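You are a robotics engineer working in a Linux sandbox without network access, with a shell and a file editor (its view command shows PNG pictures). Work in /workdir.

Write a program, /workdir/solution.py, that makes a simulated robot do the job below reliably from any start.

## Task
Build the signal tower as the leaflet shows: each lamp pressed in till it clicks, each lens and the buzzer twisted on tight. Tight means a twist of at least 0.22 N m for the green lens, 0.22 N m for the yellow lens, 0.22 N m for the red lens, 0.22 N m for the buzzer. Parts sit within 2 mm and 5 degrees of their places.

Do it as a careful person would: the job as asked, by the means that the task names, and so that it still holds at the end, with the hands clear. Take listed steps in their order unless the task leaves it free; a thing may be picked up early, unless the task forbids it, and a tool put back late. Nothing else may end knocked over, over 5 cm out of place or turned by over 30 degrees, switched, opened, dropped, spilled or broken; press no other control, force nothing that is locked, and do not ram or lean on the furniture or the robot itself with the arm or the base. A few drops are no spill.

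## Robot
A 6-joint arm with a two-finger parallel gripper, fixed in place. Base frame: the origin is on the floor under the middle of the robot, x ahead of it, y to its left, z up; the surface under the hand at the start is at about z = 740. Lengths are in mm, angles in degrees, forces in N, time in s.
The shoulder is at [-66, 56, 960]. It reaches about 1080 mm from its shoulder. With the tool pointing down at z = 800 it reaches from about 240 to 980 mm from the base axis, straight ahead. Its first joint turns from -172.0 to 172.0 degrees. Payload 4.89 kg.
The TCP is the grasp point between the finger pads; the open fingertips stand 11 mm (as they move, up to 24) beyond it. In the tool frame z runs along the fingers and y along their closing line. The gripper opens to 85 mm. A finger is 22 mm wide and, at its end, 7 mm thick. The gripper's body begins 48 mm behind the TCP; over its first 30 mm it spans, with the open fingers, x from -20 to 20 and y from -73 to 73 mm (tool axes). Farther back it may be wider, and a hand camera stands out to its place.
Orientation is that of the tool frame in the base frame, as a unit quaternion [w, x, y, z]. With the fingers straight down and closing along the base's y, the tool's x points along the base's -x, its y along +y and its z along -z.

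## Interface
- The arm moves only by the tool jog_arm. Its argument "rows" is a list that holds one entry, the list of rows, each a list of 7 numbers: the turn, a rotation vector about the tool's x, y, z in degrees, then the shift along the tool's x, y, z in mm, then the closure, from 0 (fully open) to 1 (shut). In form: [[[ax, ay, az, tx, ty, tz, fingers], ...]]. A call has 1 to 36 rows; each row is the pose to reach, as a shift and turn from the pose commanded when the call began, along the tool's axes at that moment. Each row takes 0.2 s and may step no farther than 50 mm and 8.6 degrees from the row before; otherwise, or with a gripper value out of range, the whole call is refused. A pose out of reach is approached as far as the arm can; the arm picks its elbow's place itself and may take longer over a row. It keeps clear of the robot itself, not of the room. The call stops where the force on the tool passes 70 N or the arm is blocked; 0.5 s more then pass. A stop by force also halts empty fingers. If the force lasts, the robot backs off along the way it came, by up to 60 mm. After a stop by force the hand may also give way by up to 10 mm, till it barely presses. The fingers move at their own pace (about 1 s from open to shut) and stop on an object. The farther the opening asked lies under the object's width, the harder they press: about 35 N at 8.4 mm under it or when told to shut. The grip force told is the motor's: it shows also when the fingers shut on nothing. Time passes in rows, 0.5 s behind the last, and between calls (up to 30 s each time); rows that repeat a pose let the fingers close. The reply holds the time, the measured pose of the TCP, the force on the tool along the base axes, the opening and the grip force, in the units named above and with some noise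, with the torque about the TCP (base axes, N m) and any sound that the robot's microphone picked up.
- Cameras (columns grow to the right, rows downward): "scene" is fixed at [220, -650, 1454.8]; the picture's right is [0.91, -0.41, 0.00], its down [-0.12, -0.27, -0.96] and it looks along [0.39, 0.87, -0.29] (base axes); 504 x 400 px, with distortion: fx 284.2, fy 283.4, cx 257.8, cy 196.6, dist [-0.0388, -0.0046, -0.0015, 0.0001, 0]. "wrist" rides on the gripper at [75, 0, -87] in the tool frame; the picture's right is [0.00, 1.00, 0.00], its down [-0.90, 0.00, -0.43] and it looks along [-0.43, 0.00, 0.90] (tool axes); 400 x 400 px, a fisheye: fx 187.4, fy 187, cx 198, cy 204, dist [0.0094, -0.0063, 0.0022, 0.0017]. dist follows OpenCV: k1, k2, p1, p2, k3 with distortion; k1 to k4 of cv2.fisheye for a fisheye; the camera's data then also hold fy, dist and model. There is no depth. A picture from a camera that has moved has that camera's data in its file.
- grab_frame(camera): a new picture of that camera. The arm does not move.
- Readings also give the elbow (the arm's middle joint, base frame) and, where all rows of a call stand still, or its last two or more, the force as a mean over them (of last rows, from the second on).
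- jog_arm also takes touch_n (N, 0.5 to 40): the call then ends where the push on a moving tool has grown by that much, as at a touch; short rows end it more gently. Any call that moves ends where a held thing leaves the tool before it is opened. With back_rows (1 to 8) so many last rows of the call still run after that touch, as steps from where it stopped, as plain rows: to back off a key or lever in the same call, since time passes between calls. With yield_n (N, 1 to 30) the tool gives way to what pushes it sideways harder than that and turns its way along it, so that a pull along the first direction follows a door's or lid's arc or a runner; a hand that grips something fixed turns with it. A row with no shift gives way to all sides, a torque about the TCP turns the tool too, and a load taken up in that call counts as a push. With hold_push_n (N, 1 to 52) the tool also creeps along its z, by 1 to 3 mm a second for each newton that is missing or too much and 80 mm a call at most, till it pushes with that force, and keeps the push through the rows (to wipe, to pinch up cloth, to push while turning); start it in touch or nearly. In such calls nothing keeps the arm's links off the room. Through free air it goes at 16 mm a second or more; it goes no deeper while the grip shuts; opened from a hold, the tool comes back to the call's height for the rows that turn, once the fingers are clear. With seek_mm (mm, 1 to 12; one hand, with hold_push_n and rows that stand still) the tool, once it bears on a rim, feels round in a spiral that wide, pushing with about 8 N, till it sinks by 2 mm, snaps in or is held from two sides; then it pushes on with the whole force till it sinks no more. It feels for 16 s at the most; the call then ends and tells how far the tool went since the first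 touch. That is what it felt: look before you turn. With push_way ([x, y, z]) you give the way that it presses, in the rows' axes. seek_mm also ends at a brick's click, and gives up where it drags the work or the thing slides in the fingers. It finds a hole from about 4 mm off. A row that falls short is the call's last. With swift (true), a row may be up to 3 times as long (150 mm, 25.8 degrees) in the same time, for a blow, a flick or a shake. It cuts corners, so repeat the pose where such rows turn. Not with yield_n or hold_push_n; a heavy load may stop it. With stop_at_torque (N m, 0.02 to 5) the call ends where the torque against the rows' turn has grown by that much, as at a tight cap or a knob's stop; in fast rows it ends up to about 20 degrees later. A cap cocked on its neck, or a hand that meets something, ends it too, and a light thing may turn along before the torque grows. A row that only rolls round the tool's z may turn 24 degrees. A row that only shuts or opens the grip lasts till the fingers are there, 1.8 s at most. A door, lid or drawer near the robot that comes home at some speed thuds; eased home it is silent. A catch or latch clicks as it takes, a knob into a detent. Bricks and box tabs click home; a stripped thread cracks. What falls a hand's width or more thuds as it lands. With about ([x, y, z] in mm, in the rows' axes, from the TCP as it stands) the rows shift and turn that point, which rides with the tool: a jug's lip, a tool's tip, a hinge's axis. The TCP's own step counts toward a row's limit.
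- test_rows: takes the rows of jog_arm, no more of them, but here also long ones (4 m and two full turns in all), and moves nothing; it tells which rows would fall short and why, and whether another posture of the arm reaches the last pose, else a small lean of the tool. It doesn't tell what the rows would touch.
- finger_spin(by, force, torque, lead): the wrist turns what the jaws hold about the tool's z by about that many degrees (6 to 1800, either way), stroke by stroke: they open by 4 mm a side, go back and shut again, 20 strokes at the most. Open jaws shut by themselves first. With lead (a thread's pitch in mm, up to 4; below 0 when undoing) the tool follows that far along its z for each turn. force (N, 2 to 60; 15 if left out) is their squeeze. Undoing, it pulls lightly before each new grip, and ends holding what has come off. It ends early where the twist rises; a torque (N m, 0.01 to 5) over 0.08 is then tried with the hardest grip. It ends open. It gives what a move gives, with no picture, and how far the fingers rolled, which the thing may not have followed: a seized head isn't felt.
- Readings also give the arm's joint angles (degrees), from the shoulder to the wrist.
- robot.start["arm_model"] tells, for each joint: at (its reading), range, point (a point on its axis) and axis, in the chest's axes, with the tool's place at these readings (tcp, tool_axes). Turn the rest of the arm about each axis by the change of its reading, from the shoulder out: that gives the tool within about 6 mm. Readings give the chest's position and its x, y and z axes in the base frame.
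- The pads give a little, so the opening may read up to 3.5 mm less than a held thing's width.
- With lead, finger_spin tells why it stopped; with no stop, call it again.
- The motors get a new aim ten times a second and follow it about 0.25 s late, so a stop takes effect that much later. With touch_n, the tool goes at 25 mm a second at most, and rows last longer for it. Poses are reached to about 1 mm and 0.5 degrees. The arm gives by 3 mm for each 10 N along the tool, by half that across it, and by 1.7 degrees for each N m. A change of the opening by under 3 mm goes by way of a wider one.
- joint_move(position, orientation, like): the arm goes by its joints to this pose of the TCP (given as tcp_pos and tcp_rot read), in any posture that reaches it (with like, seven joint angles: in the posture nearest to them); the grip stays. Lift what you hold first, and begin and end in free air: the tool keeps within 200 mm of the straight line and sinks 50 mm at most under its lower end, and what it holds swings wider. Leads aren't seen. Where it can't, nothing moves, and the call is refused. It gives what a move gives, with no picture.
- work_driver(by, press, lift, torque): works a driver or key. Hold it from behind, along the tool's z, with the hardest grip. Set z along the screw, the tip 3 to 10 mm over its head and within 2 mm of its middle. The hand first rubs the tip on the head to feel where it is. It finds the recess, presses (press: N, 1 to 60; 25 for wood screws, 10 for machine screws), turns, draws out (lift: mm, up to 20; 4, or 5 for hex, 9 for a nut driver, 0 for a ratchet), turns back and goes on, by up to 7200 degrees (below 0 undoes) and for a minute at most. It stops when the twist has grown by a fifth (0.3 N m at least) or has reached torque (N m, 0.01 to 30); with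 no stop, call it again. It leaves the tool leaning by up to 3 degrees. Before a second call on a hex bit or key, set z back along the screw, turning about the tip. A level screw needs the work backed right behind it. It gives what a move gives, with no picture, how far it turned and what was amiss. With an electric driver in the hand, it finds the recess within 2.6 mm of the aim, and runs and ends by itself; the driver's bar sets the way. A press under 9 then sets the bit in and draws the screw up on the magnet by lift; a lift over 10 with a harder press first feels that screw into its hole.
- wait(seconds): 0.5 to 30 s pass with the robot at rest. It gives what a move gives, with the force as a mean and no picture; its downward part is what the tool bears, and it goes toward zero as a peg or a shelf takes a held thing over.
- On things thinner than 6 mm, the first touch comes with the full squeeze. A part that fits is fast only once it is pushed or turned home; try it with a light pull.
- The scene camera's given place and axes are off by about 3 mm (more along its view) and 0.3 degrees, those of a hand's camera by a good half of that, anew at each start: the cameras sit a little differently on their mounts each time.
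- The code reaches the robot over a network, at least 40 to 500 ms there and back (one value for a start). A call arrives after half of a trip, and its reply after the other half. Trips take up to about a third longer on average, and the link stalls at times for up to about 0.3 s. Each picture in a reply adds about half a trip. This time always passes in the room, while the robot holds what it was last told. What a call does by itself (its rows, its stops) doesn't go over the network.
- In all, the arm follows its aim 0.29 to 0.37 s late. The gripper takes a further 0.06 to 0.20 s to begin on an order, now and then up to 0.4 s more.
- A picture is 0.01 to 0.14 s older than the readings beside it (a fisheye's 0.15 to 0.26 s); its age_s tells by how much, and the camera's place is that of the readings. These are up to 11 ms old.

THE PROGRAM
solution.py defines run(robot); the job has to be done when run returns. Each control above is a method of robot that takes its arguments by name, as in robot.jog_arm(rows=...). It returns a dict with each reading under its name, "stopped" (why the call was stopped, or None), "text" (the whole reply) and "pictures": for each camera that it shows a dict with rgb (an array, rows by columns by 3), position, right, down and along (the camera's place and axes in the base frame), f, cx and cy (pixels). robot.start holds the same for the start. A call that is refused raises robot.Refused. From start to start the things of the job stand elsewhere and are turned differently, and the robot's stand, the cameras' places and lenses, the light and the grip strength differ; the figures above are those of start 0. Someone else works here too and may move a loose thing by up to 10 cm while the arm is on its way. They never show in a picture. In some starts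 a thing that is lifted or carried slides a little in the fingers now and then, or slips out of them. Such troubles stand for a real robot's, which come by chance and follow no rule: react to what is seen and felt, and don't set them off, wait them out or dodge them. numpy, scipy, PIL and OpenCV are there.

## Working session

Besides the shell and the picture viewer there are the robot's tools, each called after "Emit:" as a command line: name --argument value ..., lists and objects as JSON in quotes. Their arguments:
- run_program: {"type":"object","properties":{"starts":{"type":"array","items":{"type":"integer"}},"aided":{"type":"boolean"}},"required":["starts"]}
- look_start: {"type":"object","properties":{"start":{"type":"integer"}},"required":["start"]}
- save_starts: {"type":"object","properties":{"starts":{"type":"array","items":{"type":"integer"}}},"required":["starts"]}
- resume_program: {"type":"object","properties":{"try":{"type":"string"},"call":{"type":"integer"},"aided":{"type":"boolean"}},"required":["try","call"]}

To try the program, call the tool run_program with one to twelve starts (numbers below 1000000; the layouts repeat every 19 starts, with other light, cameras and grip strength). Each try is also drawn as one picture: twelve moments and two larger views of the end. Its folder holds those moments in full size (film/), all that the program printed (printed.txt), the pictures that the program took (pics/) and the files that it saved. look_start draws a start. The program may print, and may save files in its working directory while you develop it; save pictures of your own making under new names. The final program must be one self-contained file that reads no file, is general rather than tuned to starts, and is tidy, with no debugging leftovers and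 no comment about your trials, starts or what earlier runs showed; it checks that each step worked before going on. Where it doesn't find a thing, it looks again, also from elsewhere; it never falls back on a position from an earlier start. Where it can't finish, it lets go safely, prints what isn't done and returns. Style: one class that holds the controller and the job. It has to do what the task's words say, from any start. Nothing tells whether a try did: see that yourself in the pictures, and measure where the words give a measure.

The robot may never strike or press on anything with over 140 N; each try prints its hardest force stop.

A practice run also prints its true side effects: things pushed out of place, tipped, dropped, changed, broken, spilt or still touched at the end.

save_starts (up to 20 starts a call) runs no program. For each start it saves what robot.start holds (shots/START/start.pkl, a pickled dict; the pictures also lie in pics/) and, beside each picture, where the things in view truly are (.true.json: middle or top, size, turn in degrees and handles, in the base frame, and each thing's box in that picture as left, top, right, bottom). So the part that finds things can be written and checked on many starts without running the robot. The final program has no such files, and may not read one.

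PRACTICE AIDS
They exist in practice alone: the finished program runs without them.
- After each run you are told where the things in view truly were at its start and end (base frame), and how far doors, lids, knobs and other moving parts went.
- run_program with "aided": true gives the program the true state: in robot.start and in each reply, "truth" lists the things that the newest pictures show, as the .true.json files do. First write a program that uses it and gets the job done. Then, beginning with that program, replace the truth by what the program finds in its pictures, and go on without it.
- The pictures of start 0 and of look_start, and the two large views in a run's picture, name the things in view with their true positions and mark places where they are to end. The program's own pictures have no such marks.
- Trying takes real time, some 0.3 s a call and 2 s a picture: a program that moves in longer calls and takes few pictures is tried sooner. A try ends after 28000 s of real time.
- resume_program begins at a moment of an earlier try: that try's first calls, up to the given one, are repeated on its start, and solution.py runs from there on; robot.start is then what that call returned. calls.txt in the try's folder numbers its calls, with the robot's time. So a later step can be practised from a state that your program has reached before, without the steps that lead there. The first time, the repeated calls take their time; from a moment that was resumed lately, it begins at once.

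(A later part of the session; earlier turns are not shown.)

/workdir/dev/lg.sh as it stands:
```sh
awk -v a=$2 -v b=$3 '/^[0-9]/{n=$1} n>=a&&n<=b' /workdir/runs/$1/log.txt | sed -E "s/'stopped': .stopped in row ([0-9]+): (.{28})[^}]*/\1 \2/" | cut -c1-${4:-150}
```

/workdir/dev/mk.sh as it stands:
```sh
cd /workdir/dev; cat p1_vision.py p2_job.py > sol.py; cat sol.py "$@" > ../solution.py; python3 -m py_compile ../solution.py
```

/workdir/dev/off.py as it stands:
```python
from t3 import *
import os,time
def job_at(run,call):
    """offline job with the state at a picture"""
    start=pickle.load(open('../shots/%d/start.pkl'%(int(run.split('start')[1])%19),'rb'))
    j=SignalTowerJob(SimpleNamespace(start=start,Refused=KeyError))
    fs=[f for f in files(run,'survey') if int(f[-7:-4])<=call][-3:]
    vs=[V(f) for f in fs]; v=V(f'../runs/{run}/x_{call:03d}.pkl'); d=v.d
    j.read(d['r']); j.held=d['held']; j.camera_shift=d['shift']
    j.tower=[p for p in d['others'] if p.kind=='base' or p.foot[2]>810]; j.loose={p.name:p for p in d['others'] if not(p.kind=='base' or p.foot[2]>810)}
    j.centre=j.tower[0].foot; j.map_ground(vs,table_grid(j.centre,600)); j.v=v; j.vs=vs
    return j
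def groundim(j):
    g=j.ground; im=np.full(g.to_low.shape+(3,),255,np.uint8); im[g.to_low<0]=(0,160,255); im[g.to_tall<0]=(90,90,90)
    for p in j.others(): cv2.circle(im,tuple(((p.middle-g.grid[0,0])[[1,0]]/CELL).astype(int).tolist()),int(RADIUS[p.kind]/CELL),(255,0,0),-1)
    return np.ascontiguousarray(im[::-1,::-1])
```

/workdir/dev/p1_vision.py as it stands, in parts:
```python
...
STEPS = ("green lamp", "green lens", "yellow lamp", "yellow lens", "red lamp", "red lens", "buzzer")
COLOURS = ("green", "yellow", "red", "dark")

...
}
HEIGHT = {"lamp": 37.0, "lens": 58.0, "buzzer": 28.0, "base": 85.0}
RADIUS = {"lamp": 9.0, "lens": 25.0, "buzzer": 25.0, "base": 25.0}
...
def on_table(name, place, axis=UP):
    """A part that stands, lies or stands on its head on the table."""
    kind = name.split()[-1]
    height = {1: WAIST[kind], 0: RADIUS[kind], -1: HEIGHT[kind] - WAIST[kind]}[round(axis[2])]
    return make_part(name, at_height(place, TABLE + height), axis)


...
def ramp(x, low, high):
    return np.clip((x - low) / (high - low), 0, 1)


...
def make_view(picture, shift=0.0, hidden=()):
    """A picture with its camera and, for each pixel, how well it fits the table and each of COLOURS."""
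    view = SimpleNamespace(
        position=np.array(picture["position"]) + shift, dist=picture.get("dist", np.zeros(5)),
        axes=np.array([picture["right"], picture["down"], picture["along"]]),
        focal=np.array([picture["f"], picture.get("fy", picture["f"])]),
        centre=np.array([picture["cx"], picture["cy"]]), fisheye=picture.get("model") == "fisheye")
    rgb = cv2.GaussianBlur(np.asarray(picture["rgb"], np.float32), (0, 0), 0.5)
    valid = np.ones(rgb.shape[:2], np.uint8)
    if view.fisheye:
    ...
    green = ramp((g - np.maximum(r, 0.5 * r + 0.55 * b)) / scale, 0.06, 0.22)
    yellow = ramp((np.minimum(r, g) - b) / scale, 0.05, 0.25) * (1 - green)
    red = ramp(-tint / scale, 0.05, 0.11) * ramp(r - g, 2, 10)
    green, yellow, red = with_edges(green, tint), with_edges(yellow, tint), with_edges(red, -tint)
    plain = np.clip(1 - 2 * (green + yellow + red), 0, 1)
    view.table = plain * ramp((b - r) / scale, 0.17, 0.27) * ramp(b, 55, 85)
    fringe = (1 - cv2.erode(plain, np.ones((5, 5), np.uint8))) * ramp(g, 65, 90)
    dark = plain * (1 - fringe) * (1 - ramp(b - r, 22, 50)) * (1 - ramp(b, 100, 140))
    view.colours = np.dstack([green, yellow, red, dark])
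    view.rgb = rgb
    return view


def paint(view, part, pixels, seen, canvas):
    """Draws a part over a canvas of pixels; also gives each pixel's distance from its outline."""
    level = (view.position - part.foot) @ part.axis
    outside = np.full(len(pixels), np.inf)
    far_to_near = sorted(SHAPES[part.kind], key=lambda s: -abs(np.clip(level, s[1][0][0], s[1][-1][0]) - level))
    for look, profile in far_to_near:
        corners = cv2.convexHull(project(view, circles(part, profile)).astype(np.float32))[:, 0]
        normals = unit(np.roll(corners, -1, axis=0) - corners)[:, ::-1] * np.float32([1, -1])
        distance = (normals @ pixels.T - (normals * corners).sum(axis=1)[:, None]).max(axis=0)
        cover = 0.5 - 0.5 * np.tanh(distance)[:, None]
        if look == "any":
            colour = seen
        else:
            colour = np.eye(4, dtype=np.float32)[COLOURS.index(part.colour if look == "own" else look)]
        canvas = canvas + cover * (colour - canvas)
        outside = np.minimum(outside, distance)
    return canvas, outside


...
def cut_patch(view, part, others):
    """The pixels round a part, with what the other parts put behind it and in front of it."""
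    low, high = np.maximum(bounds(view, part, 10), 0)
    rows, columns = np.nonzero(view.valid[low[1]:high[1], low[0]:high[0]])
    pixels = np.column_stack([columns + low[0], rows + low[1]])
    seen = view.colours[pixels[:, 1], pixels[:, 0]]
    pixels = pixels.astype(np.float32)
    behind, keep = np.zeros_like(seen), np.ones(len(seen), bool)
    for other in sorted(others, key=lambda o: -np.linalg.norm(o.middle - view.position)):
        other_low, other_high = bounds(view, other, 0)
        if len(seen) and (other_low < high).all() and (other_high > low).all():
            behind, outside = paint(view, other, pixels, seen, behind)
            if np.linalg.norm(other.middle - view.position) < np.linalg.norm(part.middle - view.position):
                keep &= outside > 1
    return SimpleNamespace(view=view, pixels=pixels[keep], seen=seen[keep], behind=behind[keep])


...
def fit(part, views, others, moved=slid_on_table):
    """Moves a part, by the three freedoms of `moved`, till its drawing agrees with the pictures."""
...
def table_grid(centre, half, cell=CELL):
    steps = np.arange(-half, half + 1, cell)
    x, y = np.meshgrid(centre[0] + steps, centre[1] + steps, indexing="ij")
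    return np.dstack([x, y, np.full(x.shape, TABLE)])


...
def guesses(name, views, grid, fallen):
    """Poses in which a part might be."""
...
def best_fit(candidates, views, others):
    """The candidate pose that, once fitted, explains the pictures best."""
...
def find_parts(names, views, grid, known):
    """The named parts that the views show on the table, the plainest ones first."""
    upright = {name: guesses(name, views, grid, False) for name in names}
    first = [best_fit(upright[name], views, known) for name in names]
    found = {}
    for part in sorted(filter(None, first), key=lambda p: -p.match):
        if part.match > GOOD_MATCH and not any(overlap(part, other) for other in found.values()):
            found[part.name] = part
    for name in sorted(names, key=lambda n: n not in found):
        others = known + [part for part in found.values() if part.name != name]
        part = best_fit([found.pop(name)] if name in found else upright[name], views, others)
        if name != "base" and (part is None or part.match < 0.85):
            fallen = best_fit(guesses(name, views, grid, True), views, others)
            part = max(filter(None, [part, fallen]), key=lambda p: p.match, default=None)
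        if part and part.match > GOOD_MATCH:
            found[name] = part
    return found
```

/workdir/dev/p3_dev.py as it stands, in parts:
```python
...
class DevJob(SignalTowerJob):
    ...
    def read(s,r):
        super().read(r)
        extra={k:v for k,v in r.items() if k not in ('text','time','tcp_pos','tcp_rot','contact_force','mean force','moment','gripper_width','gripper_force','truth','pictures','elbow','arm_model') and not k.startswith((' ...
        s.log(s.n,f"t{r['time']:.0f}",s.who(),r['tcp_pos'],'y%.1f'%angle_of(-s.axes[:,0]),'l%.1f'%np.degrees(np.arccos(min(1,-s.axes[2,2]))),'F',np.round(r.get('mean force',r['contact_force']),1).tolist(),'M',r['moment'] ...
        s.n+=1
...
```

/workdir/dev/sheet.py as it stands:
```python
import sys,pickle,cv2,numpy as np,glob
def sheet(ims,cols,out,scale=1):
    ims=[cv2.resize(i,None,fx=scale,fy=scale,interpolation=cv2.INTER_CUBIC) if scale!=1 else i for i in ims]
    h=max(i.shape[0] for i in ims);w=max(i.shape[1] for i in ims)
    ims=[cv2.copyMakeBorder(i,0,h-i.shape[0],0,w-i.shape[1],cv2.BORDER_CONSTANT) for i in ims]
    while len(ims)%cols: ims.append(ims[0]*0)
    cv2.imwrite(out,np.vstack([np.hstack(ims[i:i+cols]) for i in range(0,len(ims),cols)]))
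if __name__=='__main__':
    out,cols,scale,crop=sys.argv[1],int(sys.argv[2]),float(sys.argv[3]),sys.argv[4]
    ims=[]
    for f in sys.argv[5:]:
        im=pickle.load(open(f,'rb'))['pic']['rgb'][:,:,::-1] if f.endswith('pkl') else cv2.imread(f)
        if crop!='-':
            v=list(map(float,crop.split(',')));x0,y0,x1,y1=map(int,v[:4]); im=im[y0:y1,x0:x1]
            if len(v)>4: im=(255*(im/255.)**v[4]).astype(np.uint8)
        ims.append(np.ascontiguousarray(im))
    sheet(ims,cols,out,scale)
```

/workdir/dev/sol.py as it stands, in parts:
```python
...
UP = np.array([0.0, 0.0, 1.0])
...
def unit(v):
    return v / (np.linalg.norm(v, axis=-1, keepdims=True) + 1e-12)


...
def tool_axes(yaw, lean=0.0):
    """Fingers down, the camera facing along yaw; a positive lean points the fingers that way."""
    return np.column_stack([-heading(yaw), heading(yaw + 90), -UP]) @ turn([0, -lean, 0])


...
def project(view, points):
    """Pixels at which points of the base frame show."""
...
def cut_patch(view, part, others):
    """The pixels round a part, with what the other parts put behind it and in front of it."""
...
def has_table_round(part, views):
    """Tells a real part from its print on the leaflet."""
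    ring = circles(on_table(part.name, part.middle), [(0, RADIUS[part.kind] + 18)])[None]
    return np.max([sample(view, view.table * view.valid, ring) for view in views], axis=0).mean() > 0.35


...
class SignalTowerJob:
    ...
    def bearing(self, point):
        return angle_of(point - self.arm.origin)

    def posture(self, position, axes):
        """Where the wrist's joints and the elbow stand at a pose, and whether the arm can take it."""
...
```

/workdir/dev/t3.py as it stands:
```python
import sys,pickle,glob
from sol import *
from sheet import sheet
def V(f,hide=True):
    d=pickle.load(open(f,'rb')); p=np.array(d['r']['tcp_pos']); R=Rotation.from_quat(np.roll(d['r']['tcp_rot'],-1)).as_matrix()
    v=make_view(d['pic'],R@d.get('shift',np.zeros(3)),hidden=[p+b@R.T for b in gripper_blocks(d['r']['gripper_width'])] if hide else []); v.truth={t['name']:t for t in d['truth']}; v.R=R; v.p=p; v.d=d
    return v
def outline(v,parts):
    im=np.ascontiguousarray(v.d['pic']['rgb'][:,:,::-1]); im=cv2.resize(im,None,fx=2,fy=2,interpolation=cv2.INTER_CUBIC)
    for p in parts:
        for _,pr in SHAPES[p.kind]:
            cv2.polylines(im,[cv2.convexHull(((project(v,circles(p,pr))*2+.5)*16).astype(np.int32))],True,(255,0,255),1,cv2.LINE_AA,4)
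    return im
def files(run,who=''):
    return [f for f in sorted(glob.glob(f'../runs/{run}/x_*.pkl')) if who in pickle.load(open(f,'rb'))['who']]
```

```bash
cd /workdir; sh dev/lg.sh 018_start2 94 102 170; echo; sh dev/lg.sh 018_start6 102 108; echo; sh dev/lg.sh 018_start8 85 118 170| grep -v "PIC"; grep SURVEY runs/018_start2/log.txt | tail -6; cd dev; python3 - <<'E'
from t3 import *
ims=[]
for f in files('018_start6','look_down_on')[-7:]:
    v=V(f); n=min(v.truth,key=lambda n:np.linalg.norm((v.truth[n]['centre']-v.position)[:2])); u=project(v,np.array(v.truth[n]['centre'])).astype(int); r=30 if 'lamp' in n else 50
    ims.append(cv2.resize(v.d['pic']['rgb'][u[1]-r:u[1]+r,u[0]-r:u[0]+r,::-1],(300,300),interpolation=cv2.INTER_CUBIC))
ims+=[cv2.resize(V(f).d['pic']['rgb'][:,:,::-1],(300,300)) for f in ['../runs/018_start2/x_098.pkl']+files('018_start2','survey')[3:7]]
sheet(ims,4,'../view/a.png')
E
```

```text
94 t236 travel<look_down_on [527.7, 506.9, 914.0] y83.1 l0.2 F [-0.2, -1.0, 0.1] M -0.02 w 68.4 0.0 
95 t238 travel<look_down_on [526.6, 508.6, 840.6] y83.7 l0.2 F [0.0, 0.3, -0.2] M 0.04 w 68.4 0.0 
96 PIC look_down_on<pick 
  FIT buzzer [516.91 434.86 754.  ] d 1.8 m 0.96 [-0.1 -0.1  0. ] 0
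97 t243 travel<pick [517.7, 442.6, 834.5] y83.7 l54.7 F [-0.1, -0.3, 0.4] M -0.02 w 68.4 0.1 
98 PIC check_in_place<pick 
  FIT buzzer [517.88 436.17 754.  ] d 1.6 m 0.94 [0.9 1.2 0. ] 0
99 t247 pick [515.9, 443.3, 775.6] y83.4 l54.9 F [-0.4, -0.4, 0.2] M -0.04 w 68.4 0.1 {3 the force on the tool change}
100 t249 set_fingers<back_off [516.6, 444.1, 775.5] y83.3 l54.9 F [0.0, 0.2, 0.3] M -0.02 w 83.0 0.2 
101 t251 back_off [518.2, 444.2, 826.2] y83.3 l54.9 F [-0.0, 0.3, 0.1] M 0.0 w 83.0 0.0 
102 t256 travel<survey [723.4, 282.0, 1072.6] y55.3 l7.1 F [0.2, -0.2, 0.4] M 0.0 w 83.0 0.0 

102 t242 settle<pick [410.6, 329.1, 764.5] y43.7 l55.2 F [0.3, 0.1, -0.1] M 0.03 w 68.2 0.1 
103 PIC check_in_place<pick 
  FIT buzzer [406.78 325.15 754.  ] d 2.9 m 0.94 [2.8 3.2 0. ] 0
104 t244 set_fingers<pick [410.7, 329.1, 764.5] y43.9 l55.2 F [0.0, 0.1, 0.2] M -0.01 w 49.9 39.1 
105 PIC pick HELD buzzer true-est [0.3 0.1 0.5] tilt 0 est 0.3
106 t246 set_fingers<back_off [410.7, 329.1, 764.5] y43.9 l55.2 F [0.0, 0.1, 0.0] M 0.0 w 64.9 0.1 
107 t248 back_off [411.1, 329.9, 814.9] y43.9 l55.2 F [0.0, -0.3, 0.3] M 0.0 w 64.9 0.1 
108 t253 travel<survey [728.4, 336.5, 1074.5] y58.8 l7.4 F [-0.1, -0.4, 0.3] M 0.0 w 85.4 0.2 

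85 t222 settle<pick [352.6, 320.2, 782.4] y47.4 l30.1 F [0.1, -0.2, -0.1] M 0.02 w 68.4 0.0 
  FIT red lens [351.23 317.97 766.  ] d 2.0 m 0.96 [1.2 1.  0. ] 0
87 t225 set_fingers<pick [352.7, 320.3, 782.5] y47.4 l30.1 F [-0.2, -0.2, 0.2] M 0.02 w 49.9 28.9 
89 t228 set_fingers<back_off [352.7, 320.3, 782.5] y47.4 l30.1 F [-0.1, -0.1, -0.1] M 0.07 w 64.7 0.0 
90 t230 back_off [353.0, 319.5, 831.9] y47.4 l30.1 F [-0.3, -0.3, 0.1] M -0.03 w 64.7 0.1 
91 t235 travel<look_down_on [693.7, 284.6, 841.2] y-2.7 l0.1 F [0.1, 0.1, -0.1] M 0.01 w 67.8 0.1 
  FIT buzzer [615.96 291.44 754.  ] d 5.7 m 0.95 [ 1.  -0.6  0. ] 0
93 t240 travel<pick [622.9, 291.3, 835.4] y-2.3 l54.8 F [-0.3, 0.1, 0.4] M 0.0 w 67.8 0.1 
  FIT buzzer [619.05 290.82 754.  ] d 3.2 m 0.91 [ 4.1 -1.2  0. ] 0
95 t245 pick [624.0, 291.4, 763.3] y-2.4 l55.2 F [0.0, 0.1, -0.2] M 0.01 w 67.8 0.1 
  FIT buzzer [619.39 291.32 754.  ] d 3.4 m 0.94 [ 4.4 -0.7  0. ] 0
97 t248 set_fingers<pick [624.1, 291.4, 763.4] y-2.3 l55.1 F [0.0, -0.2, -0.0] M 0.0 w 50.2 28.6 
99 t251 set_fingers<back_off [624.1, 291.4, 763.4] y-2.3 l55.1 F [0.0, 0.2, -0.2] M 0.01 w 64.9 0.1 
100 t254 back_off [624.0, 291.6, 812.7] y-2.3 l55.1 F [-0.4, 0.0, 0.3] M 0.02 w 65.3 0.1 
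101 t259 travel<survey [580.7, 512.1, 1073.9] y76.4 l7.4 F [0.4, -0.0, -0.1] M 0.04 w 85.2 0.0 
103 t264 travel<survey [384.3, 469.0, 1103.1] y55.5 l25.2 F [-0.1, 0.0, 0.1] M -0.02 w 85.2 0.0 
105 t269 travel<survey [350.3, 668.5, 1072.8] y34.1 l7.6 F [-0.4, -0.0, -0.1] M 0.0 w 84.6 0.1 
107 t282 travel<survey [302.7, 800.4, 1062.0] y18.3 l0.3 F [-0.3, 0.1, 0.4] M 0.02 w 85.3 0.1 
109 t287 travel<survey [531.8, 684.4, 1064.6] y55.1 l0.3 F [0.2, -0.2, 0.2] M -0.02 w 85.3 0.0 
111 t292 travel<survey [721.0, 512.5, 1063.5] y92.9 l0.3 F [0.4, -0.4, 0.1] M 0.0 w 85.3 0.0 
113 t298 travel<survey [531.1, 324.8, 1101.1] y87.9 l24.8 F [-0.5, -0.2, -0.2] M 0.0 w 85.3 0.0 
115 t303 travel<survey [299.9, 346.1, 1103.4] y55.8 l25.2 F [-0.2, 0.1, -0.1] M 0.0 w 85.3 0.0 
117 t305 travel<survey [297.4, 351.5, 1103.8] y54.7 l24.7 F [0.0, 1.2, 0.9] M 0.03 w 85.3 0.0 {'out of reach, approached as far as the arm can': "row 3 (row 3: the arm wo
  SURVEY yellow lamp [656. 246. 749.] [0.6 0.8 0. ] m 0.90
  SURVEY red lens [560. 392. 766.] [0. 0. 1.] m 0.91
  SURVEY buzzer [517. 434. 754.] [0. 0. 1.] m 0.95
  SURVEY green lamp [483. 180. 749.] [-0.33 -0.95  0.  ] m 0.97
  SURVEY green lens [476. 526. 772.] [ 0.  0. -1.] m 0.95
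  SURVEY red lamp [578. 730. 749.] [0.87 0.48 0.  ] m 0.95
```

View /workdir/view/a.png

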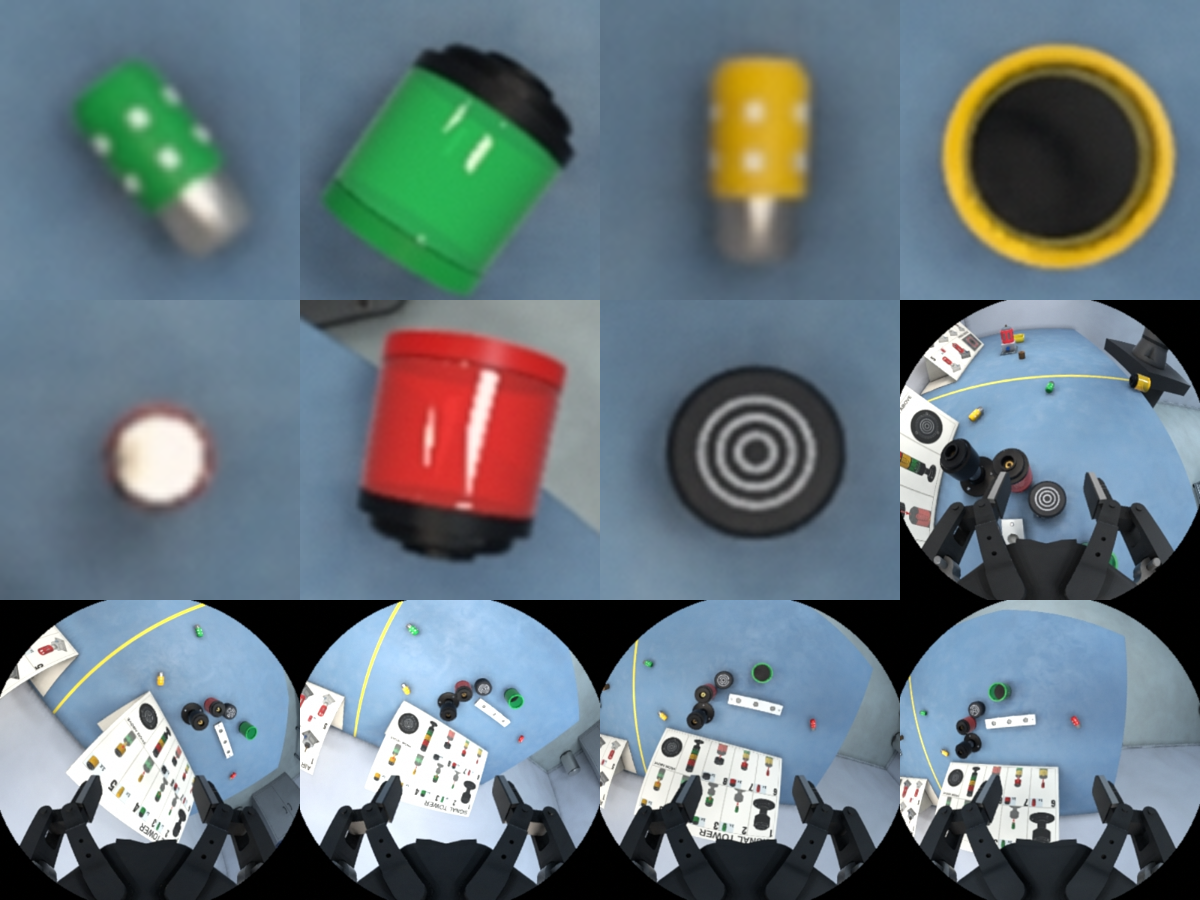

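```bash
cd /workdir; grep -h "out of reach" runs/01[678]*/log.txt | cut -c1-330; tail -3 runs/018_start8/calls.txt | cut -c1-400; cd dev; python3 - <<'E'
from t3 import *
for f in files('018_start8','survey')[-3:]:
    d=V(f).d; print(d['r']['joint angles'],d['r']['elbow'],d['r']['tcp_pos'])
v=V('../runs/018_start6/'+sorted(__import__('os').listdir('../runs/018_start6'))[-2])
for n in ('red lens','green lamp','buzzer'): print(v.truth.get(n))
E
```

```text
3 t5 find_workplace [202.8, 431.0, 1138.6] y64.9 l14.2 F [0.5, -0.4, -0.4] M -0.01 w 85.2 0.1 {'out of reach, approached as far as the arm can': "row 4 (row 4: the arm would meet the robot's body; short by 0.0 mm and 7.0 degrees)"}
4 t7 find_workplace [254.0, 409.0, 1138.5] y59.4 l15.9 F [-0.3, 1.0, 0.4] M 0.0 w 85.5 0.0 {'out of reach, approached as far as the arm can': "row 4 (row 4: the arm would meet the robot's body; short by 0.0 mm and 5.0 degrees)"}
3 t6 find_workplace [264.8, 404.7, 1138.8] y58.5 l17.1 F [0.4, -0.4, 0.5] M -0.01 w 85.2 0.1 {'out of reach, approached as far as the arm can': "row 4 (row 4: the arm would meet the robot's body; short by 0.0 mm and 4.0 degrees)"}
3 t6 find_workplace [264.8, 404.7, 1138.8] y58.5 l17.1 F [0.4, -0.4, 0.5] M -0.01 w 85.2 0.1 {'out of reach, approached as far as the arm can': "row 4 (row 4: the arm would meet the robot's body; short by 0.0 mm and 4.0 degrees)"}
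117 t305 travel<survey [297.4, 351.5, 1103.8] y54.7 l24.7 F [0.0, 1.2, 0.9] M 0.03 w 85.3 0.0 {'out of reach, approached as far as the arm can': "row 3 (row 3: the arm would meet the robot's body; short by 10.0 mm and 1.0 degrees)"}
115 302.8 s jog_arm
116 303.3 s grab_frame
117 305.3 s jog_arm
[28.6, 54.1, 0.0, 21.8, 76.2, 90.1, -64.3] [359.3, 172.5, 1211.4] [721.0, 512.5, 1063.5]
[10.5, 2.1, 0.0, 98.8, 106.7, 65.7, -76.2] [74.1, 11.3, 1385.4] [531.1, 324.8, 1101.1]
[30.2, -26.8, 0.0, 125.0, 121.2, 79.3, -23.5] [-108.1, -87.9, 1340.2] [299.9, 346.1, 1103.4]
{'name': 'red lens', 'centre': [206.0, 446.0, 765.0], 'size': [50.0, 50.0, 58.0], 'yaw': 116.0, 'tilt': 90, 'foot_top_z': [730.0, 800.0]}
{'name': 'green lamp', 'centre': [451.0, 455.0, 749.0], 'size': [18.0, 18.0, 37.0], 'yaw': 164.0, 'tilt': 90, 'foot_top_z': [739.0, 759.0]}
{'name': 'buzzer', 'centre': [404.0, 323.0, 754.0], 'size': [50.0, 50.0, 28.0], 'yaw': -8.0, 'tilt': 0, 'foot_top_z': [740.0, 768.0]}
```

```bash
cd /workdir/dev; python3 - <<'E'
from off import *
j=job_at('017_start7',163)
def show(p,y,l):
    q=j.posture(np.array(p,float),tool_axes(y,l)); left=unit(q.wrist[1]-q.wrist[0]); out=np.cross(left,UP)
    print(p,y,l,'elbow',q.elbow.round(),'housing',(q.elbow+138*left).round(),'j2 %.0f'%np.degrees(np.arcsin((q.elbow-j.arm.origin)@out/425)),'span %.0f'%(817-q.slack))
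show([202.8,431,1138.6],64.9,14.2);show([254,409,1138.5],59.4,15.9);show([264.8,404.7,1138.8],58.5,17.1);show([297.4,351.5,1103.8],54.7,24.7)
for p in ([240,0,800],[300,100,780],[250,300,780],[210,400,780],[210,400,900],[300,300,1000],[100,400,780],[0,400,780],[0,400,900]): show(p,j.bearing(np.array(p)),0)
E
python3 sheet.py ../view/a.png 2 1 - ../runs/011_start15/film/*0[01]*.png ../runs/017_start15/film/*0[01]*.png; ls ../runs/017_start15/film/
```

```text
[202.8, 431, 1138.6] 64.9 14.2 elbow [ -11.  -93. 1369.] housing [-121.  -10. 1369.] j2 -16 span 476
[254, 409, 1138.5] 59.4 15.9 elbow [ -28.  -89. 1366.] housing [-126.    8. 1366.] j2 -17 span 468
[264.8, 404.7, 1138.8] 58.5 17.1 elbow [ -33.  -89. 1365.] housing [-128.   11. 1365.] j2 -18 span 463
[297.4, 351.5, 1103.8] 54.7 24.7 elbow [ -98.  -98. 1342.] housing [-171.   19. 1342.] j2 -26 span 382
[240, 0, 800] 0.0 0 elbow [-150.  234. 1246.] housing [ -48.  326. 1246.] j2 -48 span 84
[300, 100, 780] 22.61139224913243 0 elbow [  33.    4. 1384.] housing [  53.  141. 1384.] j2 -4 span 138
[250, 300, 780] 57.638927520364874 0 elbow [ 115.   39. 1380.] housing [  35.  152. 1380.] j2 9 span 237
[210, 400, 780] 69.43139783362405 0 elbow [ 135.   94. 1368.] housing [  28.  180. 1368.] j2 16 span 312
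[210, 400, 900] 69.43139783362405 0 elbow [  59.   -2. 1385.] housing [ -49.   85. 1385.] j2 -0 span 356
[300, 300, 1000] 51.328548155696055 0 elbow [ -35.  -57. 1371.] housing [-106.   62. 1371.] j2 -15 span 384
[100, 400, 780] 84.2752250901821 0 elbow [ 104.   93. 1372.] housing [ -21.  152. 1372.] j2 14 span 286
[0, 400, 780] 98.516756348393 0 elbow [  80.  103. 1372.] housing [ -56.  129. 1372.] j2 14 span 288
[0, 400, 900] 98.516756348393 0 elbow [  55.  -26. 1384.] housing [ -81.   -0. 1384.] j2 -4 span 335
00_0s.png
01_17s.png
02_51s.png
03_76s.png
04_96s.png
05_118s.png
06_152s.png
07_180s.png
08_211s.png
09_253s.png
10_322s.png
11_374s.png
```

```bash
cd /workdir/dev; cat > ed.py <<'E'
def sub(s,a,b,n=1):
    assert s.count(a)>=1,(a,s.count(a))
    assert n!=1 or s.count(a)==1,(a,s.count(a))
    return s.replace(a,b)
def cut(s,a,b,new):
    i=s.index(a); j=s.index(b,i); return s[:i]+new+s[j:]
E
python3 - <<'E'
from ed import *
s=open('p1_vision.py').read()
s=cut(s,'COLOURS = (','HEIGHT = {','''CHANNELS = ("green", "yellow", "red", "dark", "table", "light")

# What each kind of surface shows in the CHANNELS; ANY where that is left open.
ANY = np.nan
LOOKS = {
    "green": (1, 0, 0, 0, ANY, ANY),
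    "yellow": (0, 1, 0, 0, ANY, ANY),
    "red": (0, 0, 1, 0, ANY, ANY),
    "dark": (0, 0, 0, 1, ANY, ANY),
    "hollow": (0, 0, 0, 1, ANY, 0),
    "rings": (0, 0, 0, ANY, ANY, 1),
    "metal": (0, 0, 0, ANY, 0, ANY),
    "ground": (0, 0, 0, 0, ANY, ANY),
    "any": (ANY,) * 6,
}

# Each part is a stack of convex sections round its axis: (look, [(height, radius), ...]).
# "own" stands for the part's colour.
SHAPES = {
    "lamp": [("metal", [(0, 7.5), (12, 7.5)]),
             ("own", [(12, 8.8), (34, 8.8), (37, 7)])],
    "lens": [("any", [(-0.1, 23)]),
             ("own", [(0, 25), (41, 25)]),
             ("dark", [(41, 25), (48, 25)]),
             ("dark", [(48, 20.5), (55, 20.5)]),
             ("any", [(55, 10.5), (58, 10.5)])],
    "buzzer": [("hollow", [(-0.1, 16)]),
               ("dark", [(0, 25), (25, 25), (28, 22.5)]),
               ("rings", [(28.1, 16.5)])],
    "base": [("dark", [(0, 35), (5, 35)]),
             ("dark", [(5, 15), (14, 15)]),
             ("any", [(14, 12.5), (44, 12.5)]),
             ("dark", [(44, 21), (48, 25), (75, 25)]),
             ("dark", [(75, 20.5), (82, 20.5)]),
             ("any", [(82, 10.5), (85, 10.5)])],
}
''')
s=sub(s,'how well it fits the table and each of COLOURS','how well it fits each of CHANNELS')
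s=sub(s,'''    view.colours = np.dstack([green, yellow, red, dark])
''','''    light = cv2.dilate(ramp(r, 65, 90), np.ones((5, 5), np.uint8))
    view.colours = np.dstack([green, yellow, red, dark, view.table, light])
''')
s=cut(s,'def paint','    level = (view.position','''def appearance(look, seen):
    wanted = np.float32(LOOKS[look])
    return np.where(np.isnan(wanted), seen, wanted)


def paint(view, part, pixels, seen, canvas):
    """Draws a part over a canvas of pixels; also gives each pixel's distance from its outline."""
''')
s=cut(s,'        if look == "any":','        outside = np.minimum','''        canvas = canvas + cover * (appearance(part.colour if look == "own" else look, seen) - canvas)
''')
s=sub(s,'behind, keep = np.zeros_like(seen),','behind, keep = appearance("ground", seen),')
s=sub(s,'COLOURS.index','CHANNELS.index',0)
s=sub(s,'''        if name != "base" and (part is None or part.match < 0.85):
            fallen = best_fit(guesses(name, views, grid, True), views, others)
            part = max(filter(None, [part, fallen]), key=lambda p: p.match, default=None)
''','''        if name != "base" and (part is None or part.match < 0.9):
            fallen = best_fit(guesses(name, views, grid, True), views, others)
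            if fallen and (part is None or fallen.match > part.match + 0.04):
                part = fallen
''')
open('p1_vision.py','w').write(s)
E
sh mk.sh p3_dev.py; cat > t5.py <<'E'
from t3 import *
import time,os
from multiprocessing import Pool
def one(a):
    run,fs=a; vs=[V(f) for f in fs]; T={}
    for v in vs: T.update(v.truth)
    known=[p for p in vs[0].d['others'] if p.kind=='base' or p.foot[2]>810]
    names=[n for n in STEPS+('base',) if all(p.name!=n for p in known)]
    c=np.mean([T[n]['centre'] for n in STEPS if n in T],axis=0); g=table_grid(c,600)
    t=time.time(); f=find_parts(names,vs,g,known); out=[run,fs[0][-7:-4],'%.1fs'%(time.time()-t)]
    for n in names:
        if n not in f: out.append('MISSING:'+n); continue
        p=f[n]; o='%.2f'%p.match
        if n in T:
            others=known+[q for q in f.values() if q is not p]
            alt=[fit(on_table(n,p.middle,a),vs,others).match for a in [UP,-UP,-p.axis] if a@p.axis<.9]
            o+='/%.2f'%max(alt); e=np.linalg.norm((p.foot+HEIGHT[p.kind]/2*p.axis-T[n]['centre'])[:2])
            if e>7: o+='!err%.0f'%e
            if abs(np.degrees(np.arccos(p.axis[2]))-T[n]['tilt'])>20: o+='!TILT'
            elif T[n]['tilt']>20: o+='(%d)'%T[n]['tilt']
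        out.append(o)
    return ' '.join(out)
if __name__=='__main__':
    jobs=[]
    for d in sorted(sum([glob.glob(f'../runs/{a}*') for a in sys.argv[1:]],[])):
        run=os.path.basename(d); fs=files(run,'survey'); ns=[int(f[-7:-4]) for f in fs]
        jobs+=[(run,fs[i:i+3]) for i in range(len(fs)-2) if i==0 or ns[i]-ns[i-1]>4][:3]
    with Pool(os.cpu_count()) as P:
        for r in P.imap(one,jobs): print(r)
E
nproc; OMP_NUM_THREADS=1 python3 t5.py 016 017 018
```

```text
2
016_start2 006 5.1s 0.88/-0.83 0.92/0.73 0.80/-0.36 0.91/0.73 0.90/0.11 0.91/0.69 0.96/0.58 0.98
017_start0 006 4.9s 0.87/-0.09 0.92/0.72 0.87/-0.15 0.90/0.69 0.94/-0.47 0.92/0.65 0.96/0.61 0.97
017_start0 040 4.1s 0.89/0.67 0.85/-1.78 0.93/0.70 0.93/-0.27 0.91/0.66 0.97/0.60
017_start0 132 2.7s 0.89/0.65 0.93/-0.27 0.91/0.66 0.97/0.61
017_start1 006 4.2s 0.91/-0.50 0.91/0.73 0.79/-0.09 0.90/0.70 0.92/-1.05 0.93/0.77 0.97/0.61 0.96
017_start15 012 7.1s 0.88/-0.97 0.86/0.68 0.81/0.05 0.88/0.68 0.91/-0.11 0.84/0.76 0.95/0.63 0.97
017_start3 007 8.0s 0.88/-0.53 0.90/0.72 0.81/0.25 0.85/0.55 0.92/-0.17 0.87/0.65 0.91/0.66 0.93
017_start3 027 7.6s 0.90/-0.73 0.88/0.70 0.82/0.12 0.88/0.58 0.94/-0.53 0.90/0.65 0.89/0.59
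017_start3 039 6.9s 0.91/-0.72 0.87/0.70 0.82/0.13 0.88/0.57 0.93/-0.56 0.90/0.63 0.88/0.58
017_start4 007 6.4s 0.91/-0.66 0.81/0.64 0.80/0.16 0.82/0.67 0.90/0.31 0.90/0.68 0.89/0.61 0.95
017_start5 006 7.3s 0.90/-0.62 0.83/0.67 0.85/-0.16 0.88/0.69 0.92/0.02 0.89/0.72 0.91/0.51 0.95
017_start6 006 5.4s 0.87/-0.37 0.91/0.78 0.82/-0.72 0.91/0.74 0.90/-0.78 0.90/0.78 0.96/0.54 0.98
017_start7 006 6.4s 0.87/0.21 0.91/0.69 0.85/-0.28 0.93/0.71 0.89/0.18 0.90/0.79 0.94/0.59 0.97
017_start7 149 1.9s 0.95/0.18(180) 0.96/0.63
017_start7 170 2.0s 0.94/0.13(180) 0.96/0.62
017_start8 006 5.3s 0.86/-0.26 0.90/0.67 0.86/0.11 0.90/0.70 0.93/-0.80 0.93/0.69 0.80/0.53 0.97
017_start9 006 5.8s MISSING:green lamp 0.90/0.70 0.88/-0.59 0.89/0.67 0.95/-0.77 0.91/0.65 0.96/0.66 0.96
017_start9 047 5.9s 0.90/-0.63 0.80/0.69 0.86/-0.46 0.89/0.72 0.94/-0.44 0.91/0.62 0.96/0.64
017_start9 123 3.1s 0.91/0.64 0.84/-0.44 0.92/0.62 0.94/-0.43 0.92/0.61 0.95/0.62
018_start2 006 4.7s 0.88/-0.80 0.92/0.74 0.81/-0.40 0.91/0.73 0.90/0.14 0.91/0.70 0.96/0.59 0.98
numpy/_core/fromnumeric.py:3860: RuntimeWarning: Mean of empty slice.
  return _methods._mean(a, axis=axis, dtype=dtype,
numpy/_core/_methods.py:144: RuntimeWarning: invalid value encountered in scalar divide
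  ret = ret.dtype.type(ret / rcount)
multiprocessing.pool.RemoteTraceback: 
"""
Traceback (most recent call last):
  File "/workdir/dev/t5.py", line 9, in one
    c=np.mean([T[n]['centre'] for n in STEPS if n in T],axis=0); g=table_grid(c,600)
                                                                   ~~~~~~~~~~^^^^^^^
  File "/workdir/dev/sol.py", line 298, in table_grid
    x, y = np.meshgrid(centre[0] + steps, centre[1] + steps, indexing="ij")
                       ~~~~~~^^^
IndexError: invalid index to scalar variable.
"""

The above exception was the direct cause of the following exception:

Traceback (most recent call last):
  File "/workdir/dev/t5.py", line 29, in <module>
    for r in P.imap(one,jobs): print(r)
             ~~~~~~^^^^^^^^^^
IndexError: invalid index to scalar variable.
```

```bash
cd /workdir/dev; sed -i "s/c=np.mean(\[T\[n\]\['centre'\] for n in STEPS if n in T\],axis=0)/c=known[0].foot if known else np.mean([T[n]['centre'] for n in STEPS if n in T],axis=0)/" t5.py; OMP_NUM_THREADS=1 python3 t5.py 018; cat > t2.py <<'E'
from t3 import *
C=np.array([[0,255,0],[0,255,255],[0,0,255],[255,80,255.],[90,50,20],[0,0,0]])
def show(part,v,others=(),size=140):
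    pa=cut_patch(v,part,others)
    if not len(pa.pixels): return np.zeros((size,3*size,3),np.uint8)
    dr,o=paint(v,part,pa.pixels,pa.seen,pa.behind); px=pa.pixels.astype(int)
    lo,hi=px.min(0),px.max(0)+1
    ims=[np.clip(v.rgb[lo[1]:hi[1],lo[0]:hi[0],::-1],0,255)]
    for x in (pa.seen,dr):
        im=np.full_like(ims[0],128); im[px[:,1]-lo[1],px[:,0]-lo[0]]=np.clip(x@C,0,255); ims.append(im)
    return np.hstack([cv2.resize(i.astype(np.uint8),(size,size),interpolation=cv2.INTER_NEAREST) for i in ims])
E
python3 - <<'E'
from t2 import *
ims=[]
for run,n in [('017_start9','green lamp'),('017_start8','buzzer'),('017_start1','yellow lamp'),('017_start4','green lens')]:
    vs=[V(f) for f in files(run,'survey')[:3]]; T={}
    for v in vs: T.update(v.truth)
    oth=[on_table(m,T[m]['centre']) for m in STEPS if m!=n]
    p=fit(on_table(n,T[n]['centre']),vs,oth); print(run,n,p.match,p.middle-T[n]['centre'],has_table_round(p,vs)); ims+=[show(p,v,oth) for v in vs]
v=V('../runs/017_start9/x_043.pkl'); oth=[o for o in v.d['others'] if o.name!='yellow lens']; ims.append(show(on_table('yellow lens',[728,728]),v,oth))
for f in files('018_start6','look_down_on')[-7:]:
    v=V(f); p=min(v.d['others'],key=lambda p:np.linalg.norm((p.middle-v.position)[:2])); oth=[o for o in v.d['others'] if o is not p]
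    q=fit(p,[v],oth); print(p.name,q.axis.round(2),round(q.match,2),(q.foot+q.axis*HEIGHT[q.kind]/2-v.truth[q.name]['centre']).round(1),'flipped',fit(on_table(p.name,p.middle,-p.axis),[v],oth).match)
    if p.name in('red lamp','green lamp'): ims.append(show(q,v,oth))
sheet(ims,3,'../view/a.png')
E
```

```text
018_start2 006 4.8s 0.88/-0.80 0.92/0.74 0.81/-0.40 0.91/0.73 0.90/0.14 0.91/0.70 0.96/0.59 0.98
018_start2 103 6.9s 0.88 0.95 0.85 MISSING:yellow lens 0.89 0.91 0.94
018_start6 006 5.8s 0.87/-0.38 0.91/0.77 0.83/-0.76 0.91/0.74 0.90/-0.76 0.89/0.78 0.96/0.54 0.98
018_start6 109 7.7s 0.88/0.70(90) 0.93/0.73(90) 0.84/0.68(90) 0.94/0.10(180) MISSING:red lamp MISSING:red lens 0.97/0.58
018_start8 006 5.4s 0.86/-0.26 0.90/0.67 0.86/0.11 0.90/0.70 0.93/-0.80 0.93/0.69 0.80/0.53 0.97
018_start8 102 9.1s 0.84/0.69(90) 0.93/0.77(90) MISSING:yellow lamp 0.92/0.78(90) MISSING:red lamp 0.91/0.77 0.83/0.55
017_start9 green lamp 0.49352646 [ 1.42068023 -2.76536755  6.5       ] True
017_start8 buzzer 0.7995451 [ 2.42310154 -6.05220784  0.        ] True
017_start1 yellow lamp 0.7930808 [ 3.53939264 -3.62822459  6.5       ] True
017_start4 green lens 0.8127626 [ 0.2167097  -1.25412021 -3.        ] True
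green lamp [-0.29 -0.96  0.  ] 0.94 [-0.4  1.4  0. ] flipped 0.6981325
green lens [-1.   -0.05  0.  ] 0.94 [-1.2  1.6  0. ] flipped 0.7477472
yellow lamp [-0.82 -0.57  0.  ] 0.87 [-0.2  1.   0. ] flipped 0.65864563
yellow lens [ 0.  0. -1.] 0.98 [0.5 1.3 0. ] flipped 0.2734223
red lamp [ 0.  0. -1.] -3.74 [1.4 0.4 0.5] flipped 0.3036152
red lens [0.89 0.45 0.  ] 0.92 [0.7 1.3 0. ] flipped 0.5587595
buzzer [0. 0. 1.] 0.97 [-0.2  0.7  0. ] flipped 0.55525184
```

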